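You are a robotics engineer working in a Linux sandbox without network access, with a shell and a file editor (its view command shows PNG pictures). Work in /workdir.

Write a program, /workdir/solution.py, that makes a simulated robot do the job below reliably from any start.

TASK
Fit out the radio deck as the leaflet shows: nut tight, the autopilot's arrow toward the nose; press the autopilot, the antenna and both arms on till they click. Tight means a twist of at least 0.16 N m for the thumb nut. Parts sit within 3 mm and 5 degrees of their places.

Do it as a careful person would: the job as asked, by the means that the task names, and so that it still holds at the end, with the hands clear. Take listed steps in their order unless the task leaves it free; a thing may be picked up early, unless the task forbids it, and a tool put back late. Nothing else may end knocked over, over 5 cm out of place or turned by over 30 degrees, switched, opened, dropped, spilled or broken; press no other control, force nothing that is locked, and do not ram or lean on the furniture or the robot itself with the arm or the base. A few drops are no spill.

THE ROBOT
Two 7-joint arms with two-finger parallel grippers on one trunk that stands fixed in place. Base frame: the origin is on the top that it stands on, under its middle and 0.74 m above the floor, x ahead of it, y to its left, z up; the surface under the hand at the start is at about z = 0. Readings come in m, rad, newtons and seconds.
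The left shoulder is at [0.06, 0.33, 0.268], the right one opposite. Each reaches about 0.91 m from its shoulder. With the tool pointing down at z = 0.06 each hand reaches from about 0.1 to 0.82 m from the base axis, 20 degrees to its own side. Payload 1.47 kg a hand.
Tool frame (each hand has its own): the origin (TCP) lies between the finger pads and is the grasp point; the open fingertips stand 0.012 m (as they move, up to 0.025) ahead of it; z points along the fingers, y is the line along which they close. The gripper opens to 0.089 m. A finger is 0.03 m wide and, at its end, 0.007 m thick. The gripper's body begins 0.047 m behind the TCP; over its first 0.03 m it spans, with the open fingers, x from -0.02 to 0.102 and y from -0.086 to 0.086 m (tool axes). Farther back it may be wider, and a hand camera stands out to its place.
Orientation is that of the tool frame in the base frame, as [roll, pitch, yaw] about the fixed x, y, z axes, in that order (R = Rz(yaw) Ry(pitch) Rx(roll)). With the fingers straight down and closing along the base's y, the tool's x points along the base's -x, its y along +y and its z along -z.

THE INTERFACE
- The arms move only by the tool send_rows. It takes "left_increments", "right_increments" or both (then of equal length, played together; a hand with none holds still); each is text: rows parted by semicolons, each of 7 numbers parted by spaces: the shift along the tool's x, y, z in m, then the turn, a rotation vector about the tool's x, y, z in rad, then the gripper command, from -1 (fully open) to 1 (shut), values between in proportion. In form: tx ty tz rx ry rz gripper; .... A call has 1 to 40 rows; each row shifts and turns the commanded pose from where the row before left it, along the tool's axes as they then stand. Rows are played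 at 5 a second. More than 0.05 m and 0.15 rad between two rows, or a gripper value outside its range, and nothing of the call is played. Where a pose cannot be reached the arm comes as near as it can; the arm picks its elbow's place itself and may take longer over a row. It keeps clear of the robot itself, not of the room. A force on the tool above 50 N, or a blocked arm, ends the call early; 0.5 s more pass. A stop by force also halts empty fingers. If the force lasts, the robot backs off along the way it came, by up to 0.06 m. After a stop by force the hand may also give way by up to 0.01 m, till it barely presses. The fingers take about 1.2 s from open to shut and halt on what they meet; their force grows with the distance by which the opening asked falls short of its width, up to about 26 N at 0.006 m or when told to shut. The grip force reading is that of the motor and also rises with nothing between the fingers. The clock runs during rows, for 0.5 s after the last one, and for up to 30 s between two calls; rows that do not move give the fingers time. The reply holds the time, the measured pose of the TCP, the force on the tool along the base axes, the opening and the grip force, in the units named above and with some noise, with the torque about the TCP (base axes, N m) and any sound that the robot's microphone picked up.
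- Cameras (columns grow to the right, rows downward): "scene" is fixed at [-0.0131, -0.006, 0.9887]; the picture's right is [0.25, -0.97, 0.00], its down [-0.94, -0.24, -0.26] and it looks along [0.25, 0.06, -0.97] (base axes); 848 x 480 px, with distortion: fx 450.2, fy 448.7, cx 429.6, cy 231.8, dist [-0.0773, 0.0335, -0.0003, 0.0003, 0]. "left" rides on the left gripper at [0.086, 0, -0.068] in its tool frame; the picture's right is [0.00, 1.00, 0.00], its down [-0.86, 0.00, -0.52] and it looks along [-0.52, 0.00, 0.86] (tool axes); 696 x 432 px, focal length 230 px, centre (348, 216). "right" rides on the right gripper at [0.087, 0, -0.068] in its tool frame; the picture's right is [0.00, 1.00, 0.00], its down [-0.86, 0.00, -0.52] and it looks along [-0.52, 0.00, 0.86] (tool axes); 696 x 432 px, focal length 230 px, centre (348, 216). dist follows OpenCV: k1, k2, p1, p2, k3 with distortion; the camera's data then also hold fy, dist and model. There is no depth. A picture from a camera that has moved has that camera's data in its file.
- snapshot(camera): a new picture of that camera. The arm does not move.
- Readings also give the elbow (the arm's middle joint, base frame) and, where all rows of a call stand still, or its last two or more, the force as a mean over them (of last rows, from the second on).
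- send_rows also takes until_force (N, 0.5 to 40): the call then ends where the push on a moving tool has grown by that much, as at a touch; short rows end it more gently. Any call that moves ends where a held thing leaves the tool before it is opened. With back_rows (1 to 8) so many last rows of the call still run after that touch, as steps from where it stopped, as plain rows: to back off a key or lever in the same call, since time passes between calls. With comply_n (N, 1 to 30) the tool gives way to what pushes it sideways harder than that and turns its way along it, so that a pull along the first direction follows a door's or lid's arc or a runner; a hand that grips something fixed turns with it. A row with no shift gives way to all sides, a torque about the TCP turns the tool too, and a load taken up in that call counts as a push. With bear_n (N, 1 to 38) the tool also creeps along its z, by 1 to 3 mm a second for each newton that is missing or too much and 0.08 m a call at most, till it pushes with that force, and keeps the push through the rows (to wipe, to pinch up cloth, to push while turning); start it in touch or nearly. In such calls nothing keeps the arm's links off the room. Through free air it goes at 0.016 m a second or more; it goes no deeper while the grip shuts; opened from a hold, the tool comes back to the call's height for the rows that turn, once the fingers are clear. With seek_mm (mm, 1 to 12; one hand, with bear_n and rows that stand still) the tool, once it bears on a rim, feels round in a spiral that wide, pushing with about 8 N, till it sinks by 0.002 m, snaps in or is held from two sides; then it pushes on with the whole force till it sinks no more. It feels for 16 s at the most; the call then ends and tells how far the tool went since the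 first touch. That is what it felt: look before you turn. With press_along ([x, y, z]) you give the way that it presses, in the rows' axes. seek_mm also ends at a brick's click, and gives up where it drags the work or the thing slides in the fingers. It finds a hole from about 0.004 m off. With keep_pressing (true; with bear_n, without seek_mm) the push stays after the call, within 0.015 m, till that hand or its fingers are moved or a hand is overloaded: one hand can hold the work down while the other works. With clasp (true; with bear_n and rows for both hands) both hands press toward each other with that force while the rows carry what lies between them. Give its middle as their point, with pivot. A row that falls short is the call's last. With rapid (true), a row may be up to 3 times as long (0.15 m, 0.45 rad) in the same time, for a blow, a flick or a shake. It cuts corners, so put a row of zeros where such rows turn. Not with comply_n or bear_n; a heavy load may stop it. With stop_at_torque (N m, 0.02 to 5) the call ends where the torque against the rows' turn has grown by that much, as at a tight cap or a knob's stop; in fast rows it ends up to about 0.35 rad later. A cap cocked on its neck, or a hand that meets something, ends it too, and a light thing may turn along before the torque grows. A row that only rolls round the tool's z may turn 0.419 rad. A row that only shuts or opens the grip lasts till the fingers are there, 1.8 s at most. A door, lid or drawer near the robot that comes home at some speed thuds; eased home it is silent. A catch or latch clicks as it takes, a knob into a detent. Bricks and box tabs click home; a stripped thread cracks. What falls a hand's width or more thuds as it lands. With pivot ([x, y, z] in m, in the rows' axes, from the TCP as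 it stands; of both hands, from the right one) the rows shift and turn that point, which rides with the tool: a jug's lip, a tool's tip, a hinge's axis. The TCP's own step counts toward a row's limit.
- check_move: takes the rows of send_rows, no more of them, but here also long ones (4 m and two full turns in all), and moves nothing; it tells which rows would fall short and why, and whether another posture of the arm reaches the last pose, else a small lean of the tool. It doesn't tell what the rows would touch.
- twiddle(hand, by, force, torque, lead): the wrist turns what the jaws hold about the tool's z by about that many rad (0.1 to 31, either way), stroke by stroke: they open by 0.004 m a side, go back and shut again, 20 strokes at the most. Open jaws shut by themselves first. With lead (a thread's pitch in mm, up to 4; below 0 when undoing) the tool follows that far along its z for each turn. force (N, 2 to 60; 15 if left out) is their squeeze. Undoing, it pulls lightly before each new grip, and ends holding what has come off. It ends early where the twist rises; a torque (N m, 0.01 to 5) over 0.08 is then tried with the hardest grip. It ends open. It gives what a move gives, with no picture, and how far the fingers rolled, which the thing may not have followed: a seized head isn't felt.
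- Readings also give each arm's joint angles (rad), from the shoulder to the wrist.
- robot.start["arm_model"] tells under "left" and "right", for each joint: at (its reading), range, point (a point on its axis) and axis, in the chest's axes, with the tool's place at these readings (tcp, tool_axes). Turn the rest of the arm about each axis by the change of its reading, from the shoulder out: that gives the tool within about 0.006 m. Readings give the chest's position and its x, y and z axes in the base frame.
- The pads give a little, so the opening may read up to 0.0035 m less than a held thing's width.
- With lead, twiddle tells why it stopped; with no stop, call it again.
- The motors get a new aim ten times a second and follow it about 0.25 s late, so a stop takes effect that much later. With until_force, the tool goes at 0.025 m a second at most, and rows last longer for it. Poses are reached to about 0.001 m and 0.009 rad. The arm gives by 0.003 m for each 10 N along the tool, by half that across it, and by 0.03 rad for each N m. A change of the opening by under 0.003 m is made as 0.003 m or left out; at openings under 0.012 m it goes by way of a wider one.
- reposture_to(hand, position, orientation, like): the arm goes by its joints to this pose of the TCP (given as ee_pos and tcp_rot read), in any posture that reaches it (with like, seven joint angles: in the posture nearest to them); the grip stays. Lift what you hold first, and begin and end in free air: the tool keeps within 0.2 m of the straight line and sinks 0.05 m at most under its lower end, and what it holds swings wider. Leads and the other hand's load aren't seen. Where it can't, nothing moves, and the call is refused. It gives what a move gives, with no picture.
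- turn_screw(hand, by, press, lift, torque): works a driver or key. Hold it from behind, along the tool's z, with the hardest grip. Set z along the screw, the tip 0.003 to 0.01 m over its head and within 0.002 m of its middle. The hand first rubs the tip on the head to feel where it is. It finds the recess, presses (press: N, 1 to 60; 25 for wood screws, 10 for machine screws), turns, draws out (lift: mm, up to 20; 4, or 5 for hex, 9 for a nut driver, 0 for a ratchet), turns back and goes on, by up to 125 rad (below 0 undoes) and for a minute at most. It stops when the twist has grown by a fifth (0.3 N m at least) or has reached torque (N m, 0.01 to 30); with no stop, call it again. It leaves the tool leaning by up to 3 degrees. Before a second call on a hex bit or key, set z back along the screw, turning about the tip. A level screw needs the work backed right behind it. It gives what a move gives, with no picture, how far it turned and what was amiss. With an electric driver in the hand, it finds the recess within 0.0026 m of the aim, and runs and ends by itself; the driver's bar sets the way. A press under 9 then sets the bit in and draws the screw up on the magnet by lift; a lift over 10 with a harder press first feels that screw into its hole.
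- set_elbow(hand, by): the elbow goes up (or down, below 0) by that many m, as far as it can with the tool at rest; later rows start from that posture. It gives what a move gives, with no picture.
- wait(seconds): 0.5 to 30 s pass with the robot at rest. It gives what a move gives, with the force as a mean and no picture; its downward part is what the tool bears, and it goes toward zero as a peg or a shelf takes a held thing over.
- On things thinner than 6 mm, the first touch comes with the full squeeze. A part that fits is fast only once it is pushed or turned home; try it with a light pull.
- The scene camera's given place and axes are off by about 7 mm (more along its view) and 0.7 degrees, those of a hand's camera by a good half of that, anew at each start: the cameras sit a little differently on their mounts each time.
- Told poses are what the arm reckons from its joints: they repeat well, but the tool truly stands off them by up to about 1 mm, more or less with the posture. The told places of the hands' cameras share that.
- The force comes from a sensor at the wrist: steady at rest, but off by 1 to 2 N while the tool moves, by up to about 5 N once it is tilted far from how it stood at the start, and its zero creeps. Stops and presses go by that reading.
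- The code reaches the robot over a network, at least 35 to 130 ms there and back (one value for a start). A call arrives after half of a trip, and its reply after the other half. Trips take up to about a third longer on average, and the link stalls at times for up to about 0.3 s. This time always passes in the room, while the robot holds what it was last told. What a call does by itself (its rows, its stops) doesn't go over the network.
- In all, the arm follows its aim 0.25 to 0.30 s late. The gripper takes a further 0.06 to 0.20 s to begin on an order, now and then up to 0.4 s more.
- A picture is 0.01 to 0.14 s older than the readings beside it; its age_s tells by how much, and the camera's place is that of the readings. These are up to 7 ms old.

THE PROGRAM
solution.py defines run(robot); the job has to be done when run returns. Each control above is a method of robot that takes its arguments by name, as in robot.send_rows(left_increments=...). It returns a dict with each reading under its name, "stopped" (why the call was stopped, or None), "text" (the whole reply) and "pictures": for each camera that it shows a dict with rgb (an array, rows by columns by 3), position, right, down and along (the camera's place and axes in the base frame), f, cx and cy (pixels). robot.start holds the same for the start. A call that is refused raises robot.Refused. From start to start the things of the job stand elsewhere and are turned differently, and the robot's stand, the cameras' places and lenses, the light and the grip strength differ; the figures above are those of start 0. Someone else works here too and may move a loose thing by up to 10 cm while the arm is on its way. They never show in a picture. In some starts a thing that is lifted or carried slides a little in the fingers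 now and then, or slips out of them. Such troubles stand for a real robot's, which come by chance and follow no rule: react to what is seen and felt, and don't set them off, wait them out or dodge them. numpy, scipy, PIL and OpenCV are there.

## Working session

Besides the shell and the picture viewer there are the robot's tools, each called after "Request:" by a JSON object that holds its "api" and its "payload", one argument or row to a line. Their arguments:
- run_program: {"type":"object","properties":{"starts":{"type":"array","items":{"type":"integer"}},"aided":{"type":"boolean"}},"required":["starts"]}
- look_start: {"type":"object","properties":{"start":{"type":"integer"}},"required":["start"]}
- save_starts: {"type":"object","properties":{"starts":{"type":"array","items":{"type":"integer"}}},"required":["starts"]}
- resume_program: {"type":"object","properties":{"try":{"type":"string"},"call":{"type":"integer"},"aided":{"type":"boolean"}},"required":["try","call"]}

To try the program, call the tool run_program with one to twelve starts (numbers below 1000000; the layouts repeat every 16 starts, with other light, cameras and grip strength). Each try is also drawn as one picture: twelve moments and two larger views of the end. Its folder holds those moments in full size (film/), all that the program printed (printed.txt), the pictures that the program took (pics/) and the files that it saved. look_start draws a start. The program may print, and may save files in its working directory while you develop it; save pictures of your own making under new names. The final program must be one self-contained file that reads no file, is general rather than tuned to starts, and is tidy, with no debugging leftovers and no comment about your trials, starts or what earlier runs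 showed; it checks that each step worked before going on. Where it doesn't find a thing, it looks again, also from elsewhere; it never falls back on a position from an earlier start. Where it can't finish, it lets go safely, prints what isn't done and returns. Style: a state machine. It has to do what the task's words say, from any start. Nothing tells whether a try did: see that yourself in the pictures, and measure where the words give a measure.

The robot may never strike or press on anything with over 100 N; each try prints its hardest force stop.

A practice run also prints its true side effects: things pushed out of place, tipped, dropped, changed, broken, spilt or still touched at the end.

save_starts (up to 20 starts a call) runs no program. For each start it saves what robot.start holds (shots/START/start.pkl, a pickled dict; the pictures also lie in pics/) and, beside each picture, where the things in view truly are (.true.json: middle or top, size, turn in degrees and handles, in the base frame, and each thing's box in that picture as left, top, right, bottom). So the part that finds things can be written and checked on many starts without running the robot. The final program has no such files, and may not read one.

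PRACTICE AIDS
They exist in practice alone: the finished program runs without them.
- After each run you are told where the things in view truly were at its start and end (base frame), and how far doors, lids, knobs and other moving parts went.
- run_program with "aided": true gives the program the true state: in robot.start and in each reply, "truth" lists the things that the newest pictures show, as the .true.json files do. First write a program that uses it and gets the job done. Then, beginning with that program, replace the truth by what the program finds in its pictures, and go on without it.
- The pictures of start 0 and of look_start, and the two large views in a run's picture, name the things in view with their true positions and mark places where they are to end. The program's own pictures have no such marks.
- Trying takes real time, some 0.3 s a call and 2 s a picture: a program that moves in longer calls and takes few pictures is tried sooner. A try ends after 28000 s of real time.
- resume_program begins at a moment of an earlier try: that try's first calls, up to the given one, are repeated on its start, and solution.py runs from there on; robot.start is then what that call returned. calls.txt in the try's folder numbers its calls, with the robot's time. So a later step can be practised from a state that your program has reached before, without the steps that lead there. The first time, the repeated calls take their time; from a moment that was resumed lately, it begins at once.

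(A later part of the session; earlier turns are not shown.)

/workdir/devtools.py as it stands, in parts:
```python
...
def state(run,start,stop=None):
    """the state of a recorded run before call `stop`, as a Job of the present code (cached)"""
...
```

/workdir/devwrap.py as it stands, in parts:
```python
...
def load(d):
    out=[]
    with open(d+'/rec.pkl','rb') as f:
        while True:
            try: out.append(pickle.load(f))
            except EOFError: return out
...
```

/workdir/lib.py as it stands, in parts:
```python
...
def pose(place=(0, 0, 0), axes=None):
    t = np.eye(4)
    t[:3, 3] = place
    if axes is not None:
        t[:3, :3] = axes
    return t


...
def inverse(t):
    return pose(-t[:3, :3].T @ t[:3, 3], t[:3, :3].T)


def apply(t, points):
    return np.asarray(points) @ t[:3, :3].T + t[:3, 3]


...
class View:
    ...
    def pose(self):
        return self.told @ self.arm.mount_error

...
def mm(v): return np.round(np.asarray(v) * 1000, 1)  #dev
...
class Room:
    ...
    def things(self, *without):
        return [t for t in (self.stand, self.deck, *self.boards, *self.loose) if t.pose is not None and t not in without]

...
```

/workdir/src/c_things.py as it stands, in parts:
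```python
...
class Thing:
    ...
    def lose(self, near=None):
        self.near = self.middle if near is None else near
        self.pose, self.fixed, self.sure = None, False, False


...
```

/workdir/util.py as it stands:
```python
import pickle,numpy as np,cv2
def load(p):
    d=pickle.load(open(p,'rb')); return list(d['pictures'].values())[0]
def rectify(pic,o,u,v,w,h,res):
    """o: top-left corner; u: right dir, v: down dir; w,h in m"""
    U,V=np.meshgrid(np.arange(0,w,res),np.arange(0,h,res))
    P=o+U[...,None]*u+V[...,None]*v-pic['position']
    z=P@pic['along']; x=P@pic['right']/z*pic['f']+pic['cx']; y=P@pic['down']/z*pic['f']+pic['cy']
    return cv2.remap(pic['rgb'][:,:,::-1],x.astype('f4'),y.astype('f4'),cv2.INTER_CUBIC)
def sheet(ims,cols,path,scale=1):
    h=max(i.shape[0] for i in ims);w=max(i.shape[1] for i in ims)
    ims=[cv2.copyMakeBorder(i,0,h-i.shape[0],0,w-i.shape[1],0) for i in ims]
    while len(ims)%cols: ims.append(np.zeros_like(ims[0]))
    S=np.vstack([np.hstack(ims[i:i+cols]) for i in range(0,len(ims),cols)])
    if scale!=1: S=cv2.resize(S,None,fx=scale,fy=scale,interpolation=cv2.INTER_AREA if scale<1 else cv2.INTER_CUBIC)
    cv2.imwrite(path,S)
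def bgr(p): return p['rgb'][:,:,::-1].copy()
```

```bash
cd /workdir; cat src/k_job.py
```

```text
# ---------------------------------------------------------------- the job

class Step:
    """A part's seat on the deck (mm, degrees), and how the part is made fast there.

    mouth is the height over the seat at which the part may first touch, entered that below which it has found its way in.
    """

    def __init__(self, name, kind, seat, mouth, entered, fastening=None, steepest=32):
        x, y, z, yaw = seat
        self.name, self.kind, self.fastening = name, kind, fastening
        self.seat = flat_pose(x / 1000, y / 1000, rad(yaw), (DECK_TOP + z) / 1000)
        self.mouth, self.entered, self.steepest = mouth / 1000, entered / 1000, rad(steepest)


STEPS = [Step('front servo', SERVO, (0, SLOTS[0], -26.2, 0), 26.2, 2),
         Step('rear servo', SERVO, (0, SLOTS[1], -26.2, 0), 26.2, 2),
         Step('clamp bar', BAR, (STUD_X, 0, 4.1, 90), 20.3, 2),
         Step('thumb nut', NUT, (STUD_X, 0, 16.9, 0), 13.5, 11.6, 'screw', 8),
         Step('front servo arm', SERVO_ARM, (SPLINE_X, SLOTS[0], 12.1, 90), 6.5, 2.5, 'click'),
         Step('rear servo arm', SERVO_ARM, (SPLINE_X, SLOTS[1], 12.1, 90), 6.5, 2.5, 'click'),
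         Step('battery', BATTERY, (0, BATTERY_Y, 0, 0), 8.2, 2),
         Step('autopilot', AUTOPILOT, (0, AUTOPILOT_Y, 1.4, 0), 4.8, 3, 'click'),
         Step('antenna', ANTENNA, (0, SOCKET_Y, 2.3, 0), 18.1, 4, 'click', 50)]
LOOKOUTS = [(0, 0.09), (-0.15, 0.2), (-0.15, -0.1), (0.1, -0.15), (0.1, 0.3), (-0.1, 0.5), (-0.1, -0.35)]  # m from the deck
NUT_TORQUE, NUT_PITCH = 0.22, 1.5  # N m, mm
SETBACKS, CARRIES = 10, 20  # allowed for each step


class Job:
    """The state machine: each state does its piece of work and returns the next state."""

    def __init__(self, robot):
        self.arms = self.left, self.right = Arm(robot, 'left'), Arm(robot, 'right')
        self.room = Room(self.arms)
        self.scout = Scout(self.room)
        self.seated = {}
        self.arm, self.step, self.thing, self.move, self.planner = self.left, None, None, None, None
        self.setbacks = self.carries = self.attempts = self.misses = 0

    def run(self):
        state = self.clear_view
        while state:
            note('STATE', getattr(state, '__name__', 'survey'))  #dev
            try:
                state = state()
            except Trouble as trouble:
                print(f'{self.step.name if self.step else "looking about"}: {trouble}')
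                note('TROUBLE', trouble)  #dev
                self.setbacks += 1
                state = self.recover if self.setbacks <= SETBACKS else self.give_up
        undone = [step.name for step in STEPS if step not in self.seated]
        print('Not done: ' + ', '.join(undone) if undone else 'The radio deck is fitted out.')

    # ---- helpers

    def use(self, arm):
        """Gets the other arm out of the way, and this one's camera ready."""
        room, scout = self.room, self.scout
        if arm is not self.arm:
            room.travel(self.arm, room.parking(self.arm))
        self.arm = arm
        if not arm.calibrated:
            views = scout.looks(arm, scout.circuit(arm, self.deck_middle()))
            calibrate(arm, views, room.deck, room.things(room.deck), [0.001, 0.001, 0.003])

    def deck_middle(self):
        return apply(self.room.deck.pose, DECK.shape.middle)

    def lift(self, shift=(0, 0, 0)):
        """Takes the load straight up to the height for carrying, after a step aside."""
        arm = self.arm
        aside = shifted(arm.aim, shift)
        rise = max(CARRY_HEIGHT - apply(aside @ arm.in_hand, arm.load.shape.corners)[:, 2].min(), 0.02)
        if not (arm.line(aside, shifted(aside, Z * 0.015), until_force=12) and arm.line(shifted(aside, Z * rise))):
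            raise Trouble('the hand could not lift it')

    def placing(self):
        """The tool's pose that brings the held part to the move's target."""
        return self.move.target @ inverse(self.arm.in_hand)

    def above_target(self):
        return (self.arm.tool - self.placing())[2, 3]

    def fit_to_go_in(self, seat):
        """Whether the part can go into its seat as it lies in the hand; the nut has to lie on the tool's axis."""
        crooked = angle_between(self.placing()[:3, 2], -Z) > rad(4) or np.hypot(*self.arm.in_hand[:2, 3]) > 0.0025
        return self.planner.fits_seat(self.move, seat) and not (self.step.fastening == 'screw' and crooked)

    def release(self):
        """Opens the jaws just enough and draws them off the part."""
        arm, move = self.arm, self.move
        self.thing.pose, arm.load = move.target, None
        arm.grip(move.width + 2 * move.release)
        arm.back_off()

    def touch(self, tool):
        """Sets the shut fingertips lightly on the part."""
        self.room.travel(self.arm, backed_off(tool))
        self.arm.grip(0)
        if self.arm.line(along(tool, -DRAW), along(tool, -0.008), until_force=5):
            self.arm.line(along(tool, 0.003), step=0.002, until_force=2)

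    # ---- states: getting to know the room

    def clear_view(self):
        for arm in self.arms[::-1]:
            arm.line(shifted(arm.aim, Z * max(0.01, 0.34 - arm.aim[2, 3])), step=0.04)
        self.room.travel(self.right, self.room.parking(self.right))
        return self.find_deck

    def find_deck(self):
        for y in (0.22, 0.45, 0.0):
            views = self.scout.looks(self.left, [tool_pose((0.33, y, 0.32), 0, rad(31))])
            if self.scout.find_deck(views):
                self.scout.find_boards(views)
                return functools.partial(self.survey, views)
        raise Trouble('the deck is not to be seen')

    def survey(self, first_views):
        room, scout = self.room, self.scout
        room.travel(self.right, room.parking(self.right))
        views = scout.looks(self.left, scout.circuit(self.left, self.deck_middle()) + scout.overview())
        room.deck.pose = calibrate(self.left, views[:6], room.deck, [], [0.01, 0.01, 0.03])
        views += first_views
        scout.find_boards(views[-3:])
        strip = room.loose[0]
        for thing in room.loose:
            on_pegs = thing.kind is SERVO_ARM and strip.pose is not None
            if not (on_pegs and scout.find(thing, views, strip.middle[:2] + [[-0.08], [0.08]])):
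                scout.find(thing, views, scout.bench())
        scout.show(views)
        room.chart(views)
        return self.choose

    def locate(self):
        """Looks for lost things round the places where they were, then over the whole table, then round other places."""
        room, scout = self.room, self.scout
        self.arm.grip(FULL_OPENING)
        for thing in room.loose:
            if thing.near is not None:
                scout.search_round(self.arm, thing.near)
        if room.lost():
            self.use(self.left)
            self.arm.grip(FULL_OPENING)
            scout.search_bench(self.arm)
        for x, y in LOOKOUTS:
            if self.thing.pose is None:
                scout.search_round(self.arm, apply(room.deck.pose, (x, y, 0)))
        if self.thing.pose is None:
            self.setbacks += SETBACKS // 2
            raise Trouble('the part is not to be seen')
        for thing in room.loose:
            thing.near = None
        return self.plan

    # ---- states: bringing a part

    def choose(self):
        self.step = next((step for step in STEPS if step not in self.seated), None)
        if not self.step:
            return self.finish
        note('==== STEP', self.step.name)  #dev
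        self.setbacks = self.carries = self.misses = 0
        self.thing = min((t for t in self.room.loose if t.kind is self.step.kind and not t.fixed), key=lambda t: t.pose is None)
        if self.thing.pose is None:
            self.thing.lose(self.deck_middle())
        return self.plan

    def plan(self):
        if self.room.lost():
            return self.locate
        self.carries += 1
        if self.carries > CARRIES:
            return self.give_up
        self.planner = Planner(self.room, self.arms, self.thing, self.step)
        self.move = self.planner.next_move() if self.misses < 3 else None
        m = self.move; m and note('move', m.arm.name, round(m.cost, 1), 'final' if m.final else m.target[:3, 3], 'tip', mm(apply(m.grip, (0, 0, fingertip(m.width)))), 'z', m.grip[:3, 2], m.width, m.spare, m.release, m.way_out)  #dev
        if self.move:
            return self.approach
        if self.thing.sure:
            return self.drag
        self.thing.lose()
        return self.locate

    def drag(self):
        """Draws a part that the jaws do not get round into the open, with the shut fingertips on top of it."""
        self.misses = 0
        arm, tool, shift = self.planner.next_drag()
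        note('drag', arm.name, tool[:3, 3], 'z', tool[:3, 2], 'x', tool[:3, 0], 'by', shift)  #dev
        self.use(arm)
        self.touch(tool)
        arm.bear_down(7, 10, shift)
        self.thing.lose(self.thing.middle + shift)
        arm.back_off()
        return self.locate

    def approach(self):
        """Brings the open jaws round the part, making sure on the way that it and its neighbours are still there."""
        move, thing, room, scout = self.move, self.thing, self.room, self.scout
        self.use(move.arm)
        arm = self.arm
        planned = move.source
        if not room.try_travel(arm, backed_off(move.tool)):
            self.fail_grip('the hand does not get over it')
        arm.grip(move.width + 2 * move.spare)
        nearest = apply(inverse(move.grip), thing.shape.corners)[:, 2].min()
        short = max(fingertip(move.width) - nearest, 0) + 0.014
        for leg in ((max(DRAW, short + 0.004), short), (short - 0.003, 0)):
            view = scout.look(arm, thing)
            if not scout.follow(thing, move.source, view):
                return self.withdraw
            move.source = thing.pose
            neighbours = [t for t in room.things(thing) if not t.fixed and np.linalg.norm(t.middle - thing.middle) < 0.17]
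            shift, angle = apart(planned, move.source, thing.shape.middle)
            if not scout.review([view], neighbours) or shift > 0.004 or angle > rad(7):
                return self.withdraw
            if not arm.line(*(along(move.tool, -distance) for distance in leg), step=0.012, until_force=6):
                thing.lose()
                self.fail_grip('the hand met something on its way down')
        return self.grasp

    def fail_grip(self, why):
        self.room.failures.append((self.arm, self.move.tool))
        self.misses += 1
        raise Trouble(why)

    def grasp(self):
        move, thing, arm = self.move, self.thing, self.arm
        arm.grip(0)
        if not -0.0035 < arm.opening - move.width < 0.002:
            thing.lose()
            arm.grip(move.width + 2 * move.spare)
            self.fail_grip('the jaws did not shut on the part')
        arm.load, arm.grasped, thing.pose = thing, arm.opening, None
        self.attempts = self.misses = 0
        arm.in_hand = inverse(arm.tool) @ move.source
        arm.in_hand[1, 3] = inverse(move.grip)[1, 3]
        self.lift(move.way_out)
        return self.carry

    def carry(self):
        move = self.move
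        rise = max(CARRY_HEIGHT - apply(move.target, self.thing.shape.corners)[:, 2].min(), 0.03)
        self.room.travel(self.arm, shifted(self.placing(), Z * rise))
        return self.align if move.final else self.set_down

    def set_down(self):
        arm = self.arm
        self.scout.in_hand(arm, self.scout.look(arm))
        if arm.line(shifted(self.placing(), Z * 0.014), until_force=6):
            arm.line(shifted(self.placing(), -Z * 0.008), step=0.002, until_force=2.5)
        note('set down height', mm(self.above_target()))  #dev
        if self.above_target() > 0.025:
            raise Trouble('something is in the way where it was to be put down')
        self.release()
        self.thing.lose()
        return self.locate

    # ---- states: fitting a part

    def align(self):
        """Brings the part over its seat, as one picture shows the two, and then does so again from nearer."""
        move, room, arm, scout = self.move, self.room, self.arm, self.scout
        seat = inverse(room.deck.pose) @ move.target
        self.attempts += 1
        for clearance in (0.006, 0.003):
            view = scout.look(arm, room.deck)
            view.add(self.thing.shape, view.tool @ arm.in_hand)
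            deck = Sighting(DECK, room.deck.pose, [view], FIXED)
            note('deck', diff(room.deck.pose, deck.pose, seat[:3, 3]), tell(deck))  #dev
            if deck.support > 0.6:
                move.target = deck.pose @ seat
            scout.show([view])
            if not (scout.in_hand(arm, view) and self.fit_to_go_in(room.deck.pose @ seat)):
                note('unfit')  #dev
                room.failures.append((arm, move.target @ move.grip))
                return self.put_aside
            if not arm.line(shifted(self.placing(), Z * (self.step.mouth + clearance)), until_force=6):
                raise Trouble('something is in the way over its seat')
        return self.insert

    def insert(self):
        """Lowers the part till it touches, lets it slide in over a chamfer, and feels for the way in from a rim."""
        step, arm = self.step, self.arm
        arm.clicked = False
        arm.line(shifted(self.placing(), -Z * 0.002), step=0.003, until_force=5)
        note('height', mm((arm.tool - self.placing())[:3, 3]))  #dev
        if self.above_target() > step.entered:
            arm.bear_down(8, 14, comply_n=1.5)
            note('slide height', mm((arm.tool - self.placing())[:3, 3]))  #dev
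        if self.above_target() > step.entered:
            arm.bear_down(10, 2, seek_mm=4)
            note('seek height', mm((arm.tool - self.placing())[:3, 3]))  #dev
            arm.bear_down(8, 8, comply_n=1.5)
            note('slide height', mm((arm.tool - self.placing())[:3, 3]))  #dev
        if self.above_target() > step.entered:
            raise Trouble('it does not go into its seat')
        return {'click': self.press, 'screw': self.screw}.get(step.fastening, self.let_go)

    def press_home(self):
        """Pushes harder and harder, giving way to the sides, till there is a click."""
        for force in (10, 22, 32, 37):
            if not self.arm.clicked:
                self.arm.bear_down(force, 8, comply_n=2)
                note('press height', mm((self.arm.tool - self.placing())[:3, 3]))  #dev

    def press(self):
        self.press_home()
        self.release()
        return self.inspect if self.arm.clicked else self.press_from_above

    def press_from_above(self):
        """Presses the part that lies loose in its seat home with the shut fingertips."""
        arm, tools = self.arm, self.planner.touches(self.arm)
        if not len(tools):
            raise Trouble('it did not click, and there is no room to press on it')
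        self.touch(tools[0])
        self.press_home()
        arm.back_off()
        if not arm.clicked:
            raise Trouble('it does not click')
        return self.inspect

    def screw(self):
        arm, move = self.arm, self.move
        self.thing.pose = move.target
        for _ in range(6):
            tight = arm.screw_on(25, NUT_TORQUE, NUT_PITCH)
            note('twiddle height', mm((arm.tool - self.placing())[:3, 3]))  #dev
            if tight:
                return self.let_go
        raise Trouble('it does not get tight')

    def let_go(self):
        self.release()
        return self.inspect

    def inspect(self):
        """Makes sure that the part sits in its place: from where the hand is, and in doubt from three sides."""
        arm, thing, scout, seat = self.arm, self.thing, self.scout, self.move.target
        if not scout.fitted(thing, seat, [scout.look(arm)]):
            arm.grip(FULL_OPENING)
            if not scout.fitted(thing, seat, scout.looks(arm, scout.circuit(arm, seat[:3, 3]))):
                raise Trouble('it does not sit in its place')
        self.seated[self.step] = thing
        return self.choose

    def finish(self):
        """Looks the whole deck over once more; a part that has left its place is fitted again."""
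        self.use(self.left)
        self.arm.grip(FULL_OPENING)
        views = self.scout.looks(self.arm, self.scout.circuit(self.arm, self.deck_middle(), 0.18))
        for step, thing in list(self.seated.items()):
            if not self.scout.fitted(thing, thing.pose, views):
                del self.seated[step]
        return self.choose if len(self.seated) < len(STEPS) else None

    # ---- states: setbacks

    def withdraw(self):
        if self.arm.aim[2, 3] < HOVER_HEIGHT - 0.005:
            self.arm.back_off()
        return self.plan if self.step else self.choose

    def put_aside(self):
        """Has the held part laid on the table, to be taken anew."""
        self.lift()
        if not self.planner.put_aside(self.move):
            raise Trouble('there is no place to put it down')
        return self.carry

    def recover(self):
        arm = self.arm
        if not self.left.calibrated:
            return self.clear_view
        if arm.has_lost_load():
            arm.load.lose(apply(arm.tool @ arm.in_hand, arm.load.shape.middle) * (1, 1, 0))
            arm.load = None
        if not arm.load:
            return self.withdraw
        if self.move.final and self.attempts == 1:
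            self.lift()
            return self.carry
        return self.put_aside

    def give_up(self):
        """Lowers what is held till it stands on something, lets go of it and takes the hand away."""
        arm = self.arm
        with contextlib.suppress(Trouble):
            if arm.load:
                self.put_aside()()
        held, arm.load = arm.load and not arm.has_lost_load(), None
        with contextlib.suppress(Trouble):
            if held:
                arm.line(shifted(arm.aim, -Z * arm.aim[2, 3]), step=0.006, until_force=3)
            arm.grip(min(arm.opening + 0.008, FULL_OPENING))
            arm.back_off()


def run(robot):
    Job(robot).run()
```

```bash
cd /workdir; cat > /tmp/pre.py <<'E'
j.thing.lose(np.array([0.46,0.09,0]))
E
./mkpre 22 12 245 locate one; cat dev/x_resume.py; cat dev/x_drop.py; ./ev 22 12 220 30
```

```text
import sys; sys.path.insert(0,'/workdir')
def run(robot):
    import devtools,lib,json
    cfg=json.load(open('/workdir/dev/resume.json'))
    lib.note=note
    j=devtools.state(cfg['run'],cfg['start'],cfg['call']+1)
    for a in j.arms: a.robot=robot
    for t in j.room.loose: t.sure=t.pose is not None
    for st,t in zip(lib.STEPS,[None]*9):
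        if st is j.step: break
        j.seated[st]=min((t for t in j.room.loose if t.fixed),key=lambda t:lib.apart(t.pose,j.room.deck.pose@st.seat)[0])
    exec(cfg.get('pre',''),vars(lib),dict(j=j,robot=robot))
    if cfg.get('state'):
        j.clear_view=getattr(j,cfg['state'])
        if cfg.get('one'): j.choose=lambda:None
        j.run()
_carry=Job.carry
def carry(self):
    if not hasattr(self,'rng'): self.rng=np.random.default_rng(int(abs(self.arm.mount_error[0,3])*1e8)); self.dropped=set()
    if self.move.final and self.step not in self.dropped:
        self.dropped.add(self.step)
        if self.rng.random()<0.6:
            arm,move=self.arm,self.move
            rise = max(CARRY_HEIGHT - apply(move.target, self.thing.shape.corners)[:, 2].min(), 0.03)
            off=self.rng.uniform(-1,1,3)*(0.035,0.05,0)
            self.room.travel(arm, shifted(self.placing(), Z * rise+off))
            near=apply(arm.tool @ arm.in_hand, arm.load.shape.middle) * (1, 1, 0)
            arm.load.lose(near); arm.load=None; arm.grip(FULL_OPENING); note('DROP',self.step.name,near)
            raise Trouble('dropped on purpose')
    return _carry(self)
Job.carry=carry
163: hover [-0.4 -0.  -0. ] [ 0.   0.  -0.4] sup 0.94 agr 0.63 px 621 share 1.00 sd [0.3 0.3 0.4]
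165: hover [ 0.1 -0.  -0. ] [0.  0.  0.5] sup 0.93 agr 0.63 px 1192 share 1.00 sd [0.2 0.2 0.4]
182: thumb nut  at [ 0.2569 -0.038   0.0064] up 0.51 score 883 agree 0.59 support 0.99 px 1514 share 1.00
182: move left 8.5 [ 0.26 -0.03  0.  ] tip [-2.  0. 11.] z [-0.5    0.    -0.866] 0.0253 0.006 0.006 [0. 0. 0.]
185: hover [-0.4  0.7 -0. ] [-0.   0.  -2.6] sup 1.00 agr 0.59 px 623 share 1.00 sd [0.3 0.2 0.4]
187: hover [ 0.5 -0.3 -0. ] [-0.   0.   1.7] sup 1.00 agr 0.62 px 1223 share 1.00 sd [0.2 0.2 0.4]
204: thumb nut  at [ 0.261  -0.0298  0.0002] up 1.00 score 1010 agree 0.60 support 1.00 px 1694 share 1.00
204: move left 0.2 final tip [0.  0.  8.5] z [ 0.  0. -1.] 0.0253 0.006 0.003 [0. 0. 0.]
207: hover [ 0.1  0.4 -0. ] [-0.   0.   0.6] sup 1.00 agr 0.62 px 772 share 1.00 sd [0.2 0.3 0.4]
209: hover [-0.  -0.3 -0. ] [-0.   0.   0.7] sup 1.00 agr 0.63 px 1417 share 1.00 sd [0.2 0.3 0.4]
227: fitted thumb nut [-0.2  0.3 -1.5] [-0.5 -3.   0.7] sup 0.80 agr 0.43 px 1162 share 1.00 sd [0.5 1.  1.3]
227: ==== STEP front servo arm
227: move left 1.3 final tip [3.  0.  6.2] z [ 0.  0. -1.] 0.012 0.006 0.003 [0. 0. 0.]
230: hover [-0.1  0.1  0. ] [-0.   0.  -0.1] sup 0.90 agr 0.62 px 476 share 1.00 sd [0.6 0.2 0.4]
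232: hover [-0.2  0.4  0. ] [ 0.   0.  -0.5] sup 0.97 agr 0.59 px 797 share 1.00 sd [0.4 0.1 0.4]
238: DROP front servo arm [0.3888 0.1361 0.    ]
238: TROUBLE dropped on purpose
245: servo arm  at [0.4602 0.0907 0.0101] up -1.00 score 357 agree 0.41 support 0.82 px 1172 share 1.00
245: servo arm  at [0.3181 0.0574 0.006 ] up 0.00 score 45 agree 0.45 support 0.83 px 131 share 0.19
245: TROUBLE no hand gets at it where it lies
245: TROUBLE no hand gets at it where it lies
245: TROUBLE no hand gets at it where it lies
245: TROUBLE no hand gets at it where it lies
245: TROUBLE no hand gets at it where it lies
245: TROUBLE no hand gets at it where it lies
245: TROUBLE no hand gets at it where it lies
245: TROUBLE no hand gets at it where it lies
245: TROUBLE no hand gets at it where it lies
245: TROUBLE no hand gets at it where it lies
247: cpu 52.1
```

Request:
{"api": "resume_program", "payload": {
  "try": "022_start12",
  "call": 245
}}

```text
start 12: the program ran to its end; ended at 663 s after 131 calls; force stops 0; side effects: none; picture: runs/023_start12/film.png
truly, at the start (base frame, m): tail servo middle [0.459, 0.218, 0.022], turned 121.0 degrees; tail servo middle [0.288, -0.136, 0.022], turned -46.0 degrees; clamp bar middle [0.114, 0.148, 0.007], turned -10.0 degrees; battery pack middle [0.199, 0.373, 0.01], turned 90.0 degrees; servo arm middle [0.209, 0.145, 0.019], turned -97.0 degrees; servo arm middle [0.196, 0.038, 0.019], turned -97.0 degrees; thumb nut middle [0.453, -0.025, 0.01], turned -104.0 degrees; autopilot middle [0.171, 0.267, 0.009], turned -164.0 degrees; satellite antenna middle [0.322, 0.372, 0.021], turned -87.0 degrees; receiver box middle [0.387, 0.56, 0.009], turned 0.0 degrees; antenna holder middle [0.452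, 0.385, 0.01], turned -90.0 degrees; blue mailer right lid wing middle [0.392, 0.67, 0.002], turned to 0.0 degrees (shut 90.0, open 0.0); radio deck leaflet middle [0.613, 0.212, 0.133], turned -85.0 degrees; blue mailer right back ear middle [0.303, 0.66, 0.002], turned to 0.0 degrees (shut 90.0, open 0.0); peg strip middle [0.202, 0.091, 0.01], turned -97.0 degrees; blue mailer right inner wall middle [0.217, 0.581, 0.002], turned to 0.0 degrees (shut 90.0, open 0.0)
truly, at the end (base frame, m): tail servo middle [0.361, 0.062, 0.03], turned 0.0 degrees; tail servo middle [0.362, 0.118, 0.03], turned 0.0 degrees; clamp bar middle [0.353, 0.09, 0.045], turned -88.0 degrees; battery pack middle [0.199, 0.373, 0.01], turned 90.0 degrees; servo arm middle [0.209, 0.145, 0.019], turned -97.0 degrees; servo arm middle [0.372, 0.118, 0.052], turned -180.0 degrees; thumb nut middle [0.33, 0.082, 0.044], turned -113.0 degrees; autopilot middle [0.171, 0.267, 0.009], turned -164.0 degrees; satellite antenna middle [0.322, 0.372, 0.021], turned -87.0 degrees; peg strip middle [0.202, 0.092, 0.01], turned -97.0 degrees; radio deck leaflet middle [0.613, 0.212, 0.133], turned -85.0 degrees; antenna holder middle [0.452, 0.385, 0.01], turned -90.0 degrees; yellow lead plug middle [0.369, -0.222, 0.005], turned -90.0 degrees; yellow signal lead middle [0.275, -0.246, 0.003]; blue lead plug middle [0.369, -0.386, 0.005], turned -90.0 degrees; blue signal lead middle [0.275, -0.362, 0.003]
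truly, parts that move: blue mailer right lid wing turns from 90 (shut) to 0 (open) degrees: 0 at the start, 0 to 0 on the way, 0 at the end; blue mailer right back ear turns from 90 (shut) to 0 (open) degrees: 0 at the start, 0 to 0 on the way, 0 at the end; blue mailer right inner wall turns from 90 (shut) to 0 (open) degrees: 0 at the start, 0 to 0 on the way, 0 at the end; blue mailer right wall top turns from 90 (shut) to 0 (open) degrees: 0 at the start, 0 to 0 on the way, 0 at the end
front servo arm: the hand met something on its way down
front servo arm: the hand met something on its way down
front servo arm: the hand met something on its way down
Not done: rear servo arm, battery, autopilot, antenna
```

```bash
cd /workdir; W=170 ./ev 23 12 0 90
```

```text
7: servo arm  at [0.4885 0.158  0.006 ] up 0.00 score 304 agree 0.45 support 0.90 px 788 share 1.00
7: move left 33.9 [ 0.3352 -0.0485  0.006 ] tip [-0. -2.  5.] z [-0. -1.  0.] 0.01 0.006 0.006 [0. 0. 0.]
10: hover [-0.1 -0.1  0. ] [ 0.  -0.  -0.1] sup 1.00 agr 0.52 px 289 share 1.00 sd [0.3 0.3 0.4]
12: hover [0.3 0.1 0. ] [ 0.  -0.   0.1] sup 0.97 agr 0.34 px 531 share 1.00 sd [0.3 0.4 0.4]
29: servo arm  at [ 0.3699 -0.2284  0.006 ] up 0.00 score 91 agree 0.31 support 0.55 px 712 share 0.99
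29: servo arm  at [ 0.463  -0.1667  0.01  ] up -1.00 score 89 agree 0.30 support 0.56 px 719 share 1.00
29: servo arm  at [ 0.3357 -0.0491  0.0062] up -0.00 score 266 agree 0.44 support 0.83 px 798 share 1.00
29: move left 27.2 [ 0.3376 -0.0542  0.018 ] tip [-5.5  9.5  5. ] z [-0.866 -0.5    0.   ] 0.01 0.006 0.006 [0. 0. 0.]
32: hover [ 0.1  0.4 -0. ] [-0.   0.   0.4] sup 0.98 agr 0.60 px 216 share 1.00 sd [0.2 0.5 0.4]
34: hover [ 0.1 -0.1 -0. ] [ 0.   0.  -0.5] sup 0.97 agr 0.59 px 442 share 1.00 sd [0.1 0.3 0.4]
35: TROUBLE the hand met something on its way down
43: servo arm  at [ 0.3701 -0.2279  0.0059] up 0.00 score 99 agree 0.32 support 0.58 px 693 share 0.99
43: servo arm  at [ 0.4633 -0.1646 -0.    ] up 1.00 score 88 agree 0.27 support 0.58 px 742 share 1.00
43: servo arm  at [ 0.3357 -0.0492  0.0062] up -0.00 score 235 agree 0.42 support 0.79 px 803 share 1.00
43: move left 30.2 [ 0.3376 -0.0542  0.018 ] tip [-5.5  9.5  5. ] z [-0.866 -0.5    0.   ] 0.01 0.006 0.006 [0. 0. 0.]
46: hover [ 0.2  0.6 -0. ] [0.  0.  0.2] sup 0.95 agr 0.59 px 218 share 1.00 sd [0.2 0.4 0.4]
48: hover [0.2 0.  0. ] [-0.   0.  -0.2] sup 0.98 agr 0.56 px 450 share 1.00 sd [0.1 0.2 0.4]
49: TROUBLE the hand met something on its way down
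57: servo arm  at [ 0.3672 -0.2151  0.006 ] up -0.00 score 105 agree 0.25 support 0.69 px 715 share 0.95
57: servo arm  at [ 0.4609 -0.1642  0.    ] up 1.00 score 117 agree 0.28 support 0.69 px 741 share 1.00
57: servo arm  at [ 0.3357 -0.0492  0.0062] up 0.00 score 238 agree 0.43 support 0.79 px 796 share 1.00
57: move left 33.2 [ 0.3376 -0.0542  0.018 ] tip [-5.5  9.5  5. ] z [-0.866 -0.5    0.   ] 0.01 0.006 0.006 [0. 0. 0.]
60: hover [0.2 0.8 0. ] [-0.   0.   0.3] sup 0.98 agr 0.60 px 216 share 1.00 sd [0.2 0.5 0.4]
62: hover [ 0.1 -0.4  0. ] [-0.   0.  -0.2] sup 0.98 agr 0.56 px 457 share 1.00 sd [0.1 0.3 0.4]
63: TROUBLE the hand met something on its way down
71: servo arm  at [ 0.3675 -0.2197  0.    ] up 1.00 score 99 agree 0.27 support 0.59 px 815 share 0.97
71: servo arm  at [ 0.463  -0.1645 -0.    ] up 1.00 score 106 agree 0.28 support 0.63 px 759 share 1.00
71: servo arm  at [ 0.3357 -0.0492  0.0063] up -0.00 score 271 agree 0.43 support 0.85 px 802 share 1.00
71: drag left [ 0.3441 -0.0457  0.0368] z [ 0.  0. -1.] x [ 0.5   -0.866  0.   ] by [-0.01    0.0173  0.    ]
85: servo arm  at [ 0.4619 -0.164  -0.    ] up 1.00 score 112 agree 0.27 support 0.67 px 749 share 1.00
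85: servo arm  at [ 0.3341 -0.0458  0.0061] up -0.00 score 287 agree 0.43 support 0.87 px 812 share 1.00
85: move left 26.9 [ 0.3445 -0.0483  0.018 ] tip [-5.5 -9.5  5. ] z [-0.866  0.5    0.   ] 0.01 0.006 0.006 [0. 0. 0.]
88: hover [-0.3 -0.6  0. ] [-0.  -0.   0.1] sup 0.95 agr 0.60 px 222 share 1.00 sd [0.2 0.5 0.4]
90: hover [-0.2 -0.1  0. ] [0.  0.  0.3] sup 0.98 agr 0.57 px 464 share 1.00 sd [0.1 0.2 0.4]
109: servo arm  at [ 0.3692 -0.2291  0.006 ] up -0.00 score 123 agree 0.27 support 0.71 px 762 share 0.95
109: servo arm  at [ 0.3491 -0.046   0.0002] up 1.00 score 472 agree 0.58 support 0.86 px 1023 share 1.00
109: move left 1.3 final tip [3.  0.  6.2] z [ 0.  0. -1.] 0.012 0.006 0.003 [0. 0. 0.]
112: hover [-0.2 -0.1  0. ] [-0.   0.  -0.1] sup 0.93 agr 0.62 px 427 share 1.00 sd [0.6 0.3 0.4]
114: hover [-0.4  0.1  0. ] [-0.   0.   0.2] sup 1.00 agr 0.54 px 798 share 1.00 sd [0.3 0.2 0.4]
131: fitted servo arm [ 0.4 -0.5  0.8] [-0.8 -0.2  0.2] sup 1.00 agr 0.59 px 633 share 1.00 sd [0.2 1.3 2. ]
131: cpu 20.1
```

View /workdir/runs/023_start12/film.png

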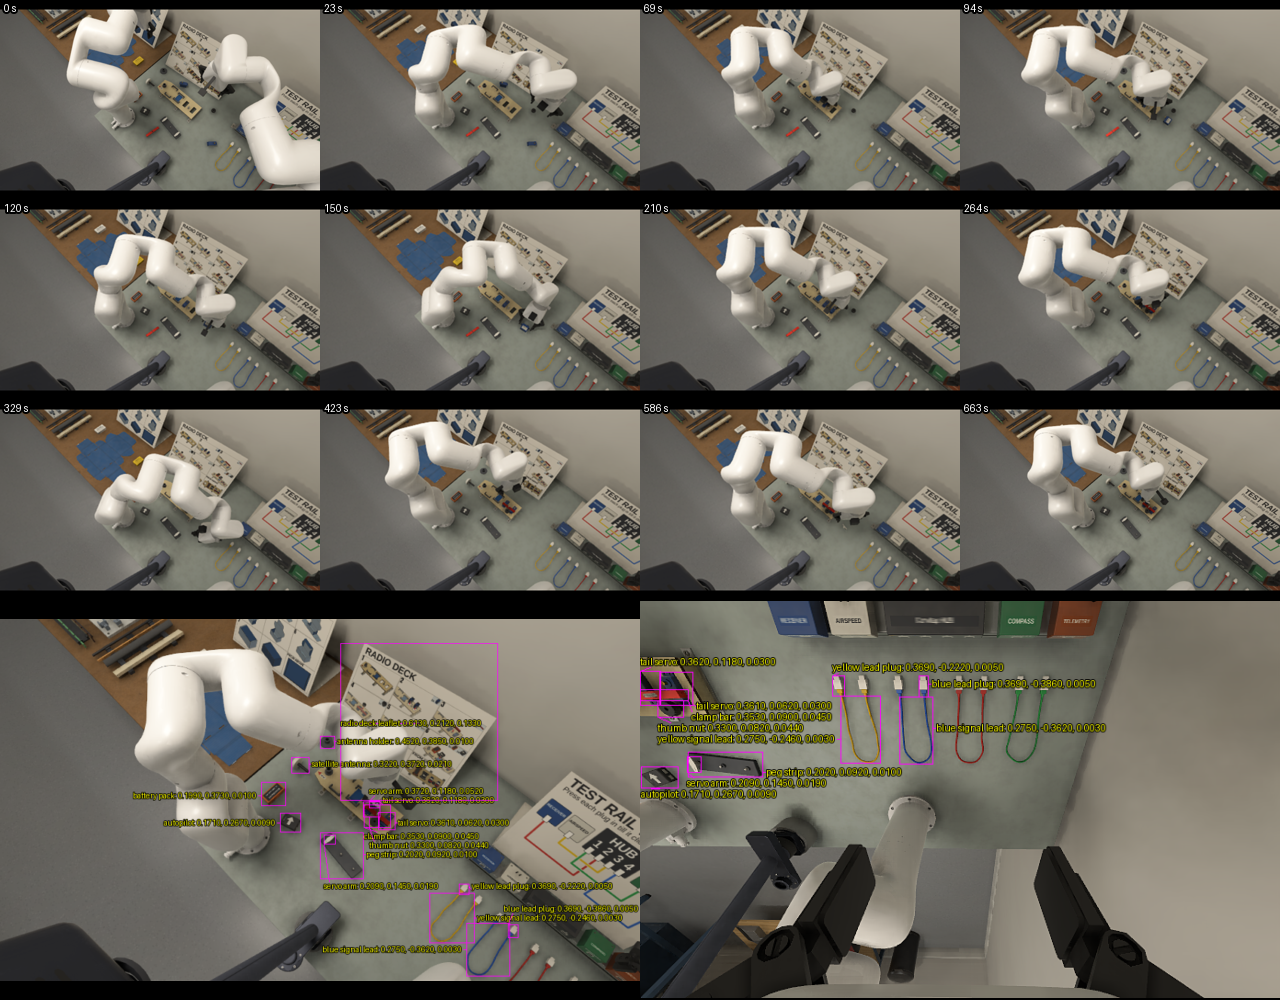

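```bash
cd /workdir; W=260 ./lg 23 12 29 12; ./py dev/pics.py 2>&1 | tail -3; sed -n 1,30p dev/pics.py
```

```text
  #33 sr l n=8 {'until_force': 6} t=487.2 p=[0.3529, -0.0146, 0.0496] f=[0.4, 1.8, 0.2] w=0.0217
hover [ 0.1 -0.1 -0. ] [ 0.   0.  -0.5] sup 0.97 agr 0.59 px 442 share 1.00 sd [0.1 0.3 0.4]
  #35 sr l n=4 {'until_force': 6} t=489.3 p=[0.3487, -0.0266, 0.039] f=[0.5, 1.9, -0.1] w=0.0217 stopped in row 4 (left hand): TOUCH
TROUBLE the hand met something on its way down
  #36 sr l t=491.4 p=[0.3595, 0.0066, 0.1203] f=[0.6, 2.0, -0.1] w=0.0217
  #37 sr l t=493.2 p=[0.3598, 0.0068, 0.1201] f=[0.2, 1.9, 0.0] w=0.0889
  #38 rp l t=495.5 p=[0.3411, -0.0509, 0.1608] f=[0.2, 0.6, -0.2] w=0.0889
  #40 rp l t=498.7 p=[0.3407, -0.0508, 0.16] f=[-0.1, 0.3, 0.0] w=0.0889
  #42 rp l t=501.9 p=[0.3409, -0.0508, 0.1598] f=[-0.1, 0.3, -0.4] w=0.0889
servo arm  at [ 0.3701 -0.2279  0.0059] up 0.00 score 99 agree 0.32 support 0.58 px 693 share 0.99
servo arm  at [ 0.4633 -0.1646 -0.    ] up 1.00 score 88 agree 0.27 support 0.58 px 742 share 1.00
servo arm  at [ 0.3357 -0.0492  0.0062] up -0.00 score 235 agree 0.42 support 0.79 px 803 share 1.00
    pics(int(a[1]),int(a[2]),[int(x) for x in a[3].split(',')],box=[int(x) for x in a[4].split(',')] if len(a)>4 else None,scale=float(a[5]) if len(a)>5 else 1,cols=int(a[6]) if len(a)>6 else 3)
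             ~^^^
IndexError: list index out of range
from devtools import *
a=sys.argv
pics(int(a[1]),int(a[2]),[int(x) for x in a[3].split(',')],box=[int(x) for x in a[4].split(',')] if len(a)>4 else None,scale=float(a[5]) if len(a)>5 else 1,cols=int(a[6]) if len(a)>6 else 3)
```

```bash
cd /workdir; ls runs/023_start12; grep -n "#35 \|#49 \|#63 \|#91 " runs/023_start12/log.txt | cut -c1-600; cat devwrap.py | head -70; ./py dev/pics.py 23 12 32,34,60,62,88,90 200,150,500,432 1.4
```

```text
calls.txt
film
film.png
log.txt
pics
printed.txt
rec.pkl
solution.py
57:  #35 send_rows l n=4 {'until_force': 6} t=489.3 p=[0.3487, -0.0266, 0.039] f=[0.5, 1.9, -0.1] w=0.0217 q3=0.065 stopped in row 4 (left hand): TOUCH | 
84:  #49 send_rows l n=4 {'until_force': 6} t=516.9 p=[0.3483, -0.0268, 0.0388] f=[0.6, 1.7, 0.0] w=0.022 q3=0.066 stopped in row 4 (left hand): TOUCH | 
111:  #63 send_rows l n=4 {'until_force': 6} t=545.1 p=[0.3482, -0.0265, 0.0393] f=[0.4, 2.8, 0.9] w=0.0224 q3=0.061 stopped in row 4 (left hand): TOUCH | 
158:  #91 send_rows l n=4 {'until_force': 6} t=598.5 p=[0.3354, -0.0602, 0.0305] f=[-0.6, -2.6, 0.5] w=0.0224 q3=-0.014  | 
"""dev: records every call/reply in rec.pkl (pictures as png bytes) and writes log.txt; can replay"""
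import pickle,time,cv2,numpy as np,traceback
np.set_printoptions(suppress=True,linewidth=220,precision=4)
def pack(r):
    r=dict(r); r['pictures']={c:dict(p,rgb=cv2.imencode('.png',p['rgb'])[1]) for c,p in (r.get('pictures') or {}).items() if c!='scene'}; return r
def unpack(r):
    r=dict(r); r['pictures']={c:dict(p,rgb=cv2.imdecode(p['rgb'],1)) for c,p in r['pictures'].items()}; return r
def load(d):
    out=[]
    with open(d+'/rec.pkl','rb') as f:
        while True:
            try: out.append(pickle.load(f))
            except EOFError: return out
class Rec:
    def __init__(s,robot,log):
        s._r=robot; s.start=robot.start; s.Refused=robot.Refused; s._f=open('rec.pkl','wb'); s._log=log; s._n=0; s._p=0
        pickle.dump(('start',{},pack(robot.start)),s._f)
    def __getattr__(s,name):
        fn=getattr(s._r,name)
        def call(**kw):
            s._n+=1
            try: r=fn(**kw)
            except s.Refused as e:
                pickle.dump((name,kw,str(e)),s._f); s._f.flush(); s._log(f'  #{s._n} {name} REFUSED {e}'); raise
            pickle.dump((name,kw,pack(r)),s._f); s._f.flush()
            s._log(describe(s._n,name,kw,r)); return r
        return call
def describe(n,name,kw,r):
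    h=kw.get('hand') or kw.get('camera') or ('left' if 'left_increments' in kw else 'right')
    if name=='snapshot': return f'  #{n} snap {h}'
    if name=='check_move': return f'  #{n} check {r["text"][:200]}'
    o={k:v for k,v in kw.items() if 'increments' not in k and k not in('hand','position','orientation','like')}
    rows=len(kw.get(h+'_increments','').split(';'))
    odd=[l for l in r['text'].split('\n') if l.strip() and not l.startswith(('left_','right_','clock','chest','truth','left joints','right joints')) and l!=r['stopped']]
    return f'  #{n} {name} {h[0]} n={rows} {o or ""} t={r["clock"]} p={r[h+"_ee_pos"]} f={r[h+"_ft_force"]} w={r[h+"_opening"]} q3={r[h+"_joint angles"][2]} {(r["stopped"] or "").replace("the force on the tool changed by as much as was asked; the commanded pose now lies on the row's line, as far along as the tool got","TOUCH")} | '+' '.join(odd)[:400]
def wrap(run,g):
    def wrapped(robot):
        f=open('log.txt','w'); t0=time.process_time()
        def log(*a): print(*a,file=f); f.flush()
        g['note']=log
        try: run(Rec(robot,log))
        except Exception: log(traceback.format_exc()); raise
        finally: log('cpu',round(time.process_time()-t0,1))
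    return wrapped
class Diverged(BaseException): pass
class Replay:
    class Refused(Exception): pass
    def __init__(s,d,stop=None,verbose=False): s._c=load(d); s.start=unpack(s._c[0][2]); s._n=0; s._stop=stop; s._v=verbose
    def __getattr__(s,name):
        def call(**kw):
            s._n+=1
            if s._n>=len(s._c) or s._n==s._stop: raise Diverged('end')
            n,k,r=s._c[s._n]
            if n!=name: raise Diverged(f'{s._n} {name} vs {n}')
            if isinstance(r,str): raise s.Refused(r)
            if s._v: print(describe(s._n,name,k,r))
            return unpack(r)
        return call
```

View /workdir/view/p.png

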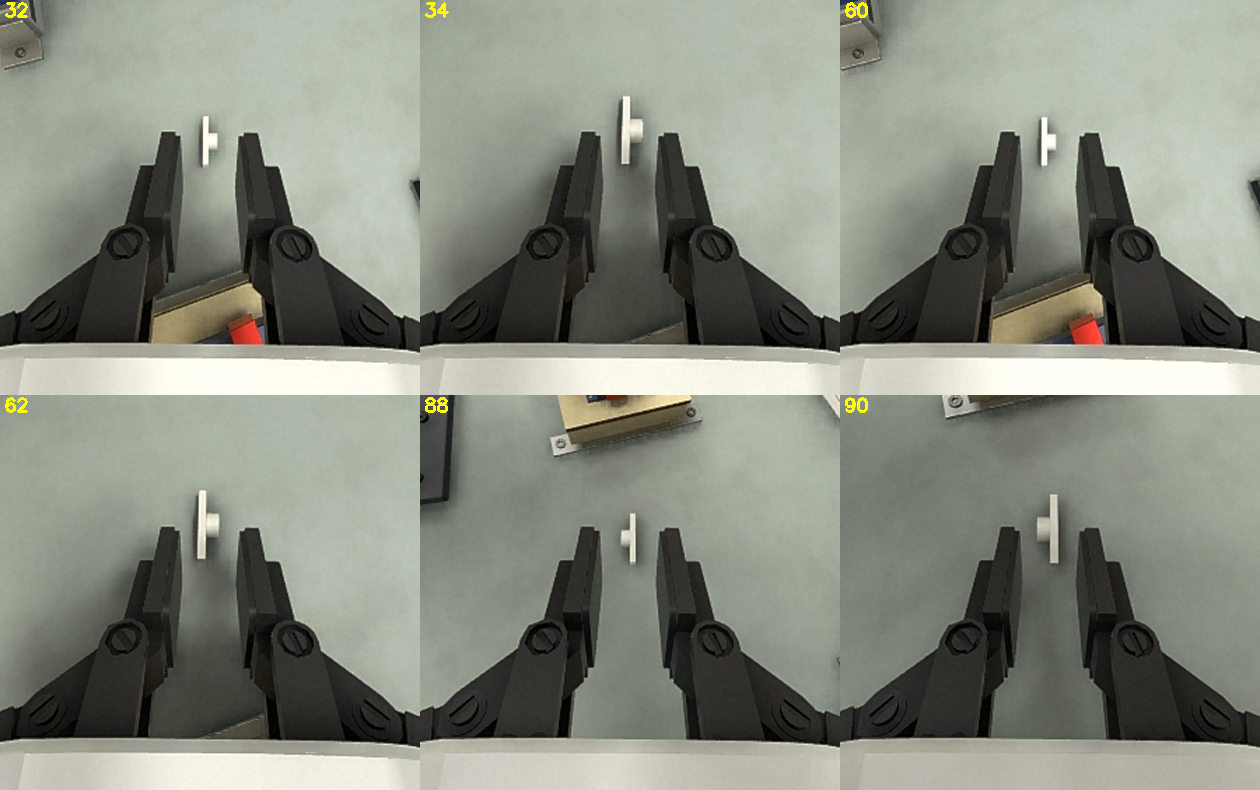

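```bash
cd /workdir; cat > /tmp/a.py <<'E'
from devtools import *
import devwrap
from lib import *
j=state(22,12,246)
c=devwrap.load('runs/023_start12')
for n in (35,49,63):
    r=c[n][2]; T=pose(r['left_ee_pos'],Rotation.from_euler('xyz',r['left_tcp_rot']).as_matrix())
    for t in j.room.things():
        p=apply(inverse(T)@t.pose,t.shape.cloud)
        m=(np.abs(p[:,1])<0.06)&(p[:,2]<-0.04)&(p[:,2]>-0.3)
        if m.any():
            q=p[m]; k=np.abs(q[:,0]).argmin(); print(n,t.kind.name,mm(q[k]))
    print(r['left_ft_force'],r['left_torque'])
E
./py /tmp/a.py
```

```text
35 deck [-36.8  47.1 -40.2]
35 leaflet [-239.8  -59.7 -256.1]
35 clamp bar [-32.8  24.2 -62.9]
35 servo [ -74.3   47.3 -104.5]
35 servo [-40.9  29.7 -62.5]
35 antenna holder [-274.3   29.  -293.5]
35 thumb nut [-36.1  33.4 -99.5]
[0.5, 1.9, -0.1] [-0.11, 0.02, 0.02]
49 deck [-37.3  46.5 -40.4]
49 leaflet [-247.   -57.2 -251.1]
49 clamp bar [-33.3  23.6 -63.1]
49 servo [ -75.2   46.4 -104.6]
49 servo [-41.5  29.1 -62.7]
49 antenna holder [-276.    26.8 -292.5]
49 thumb nut [-36.8  28.8 -99.7]
[0.6, 1.7, 0.0] [-0.09, 0.02, -0.01]
63 deck [-37.4  46.4 -40. ]
63 leaflet [-245.6  -57.2 -252.2]
63 clamp bar [-33.2  23.5 -62.7]
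63 servo [ -74.9   46.4 -104.4]
63 servo [-41.4  29.  -62.4]
63 antenna holder [-274.6   26.8 -293.6]
63 thumb nut [-36.5  28.8 -99.4]
[0.4, 2.8, 0.9] [-0.08, 0.0, 0.04]
```

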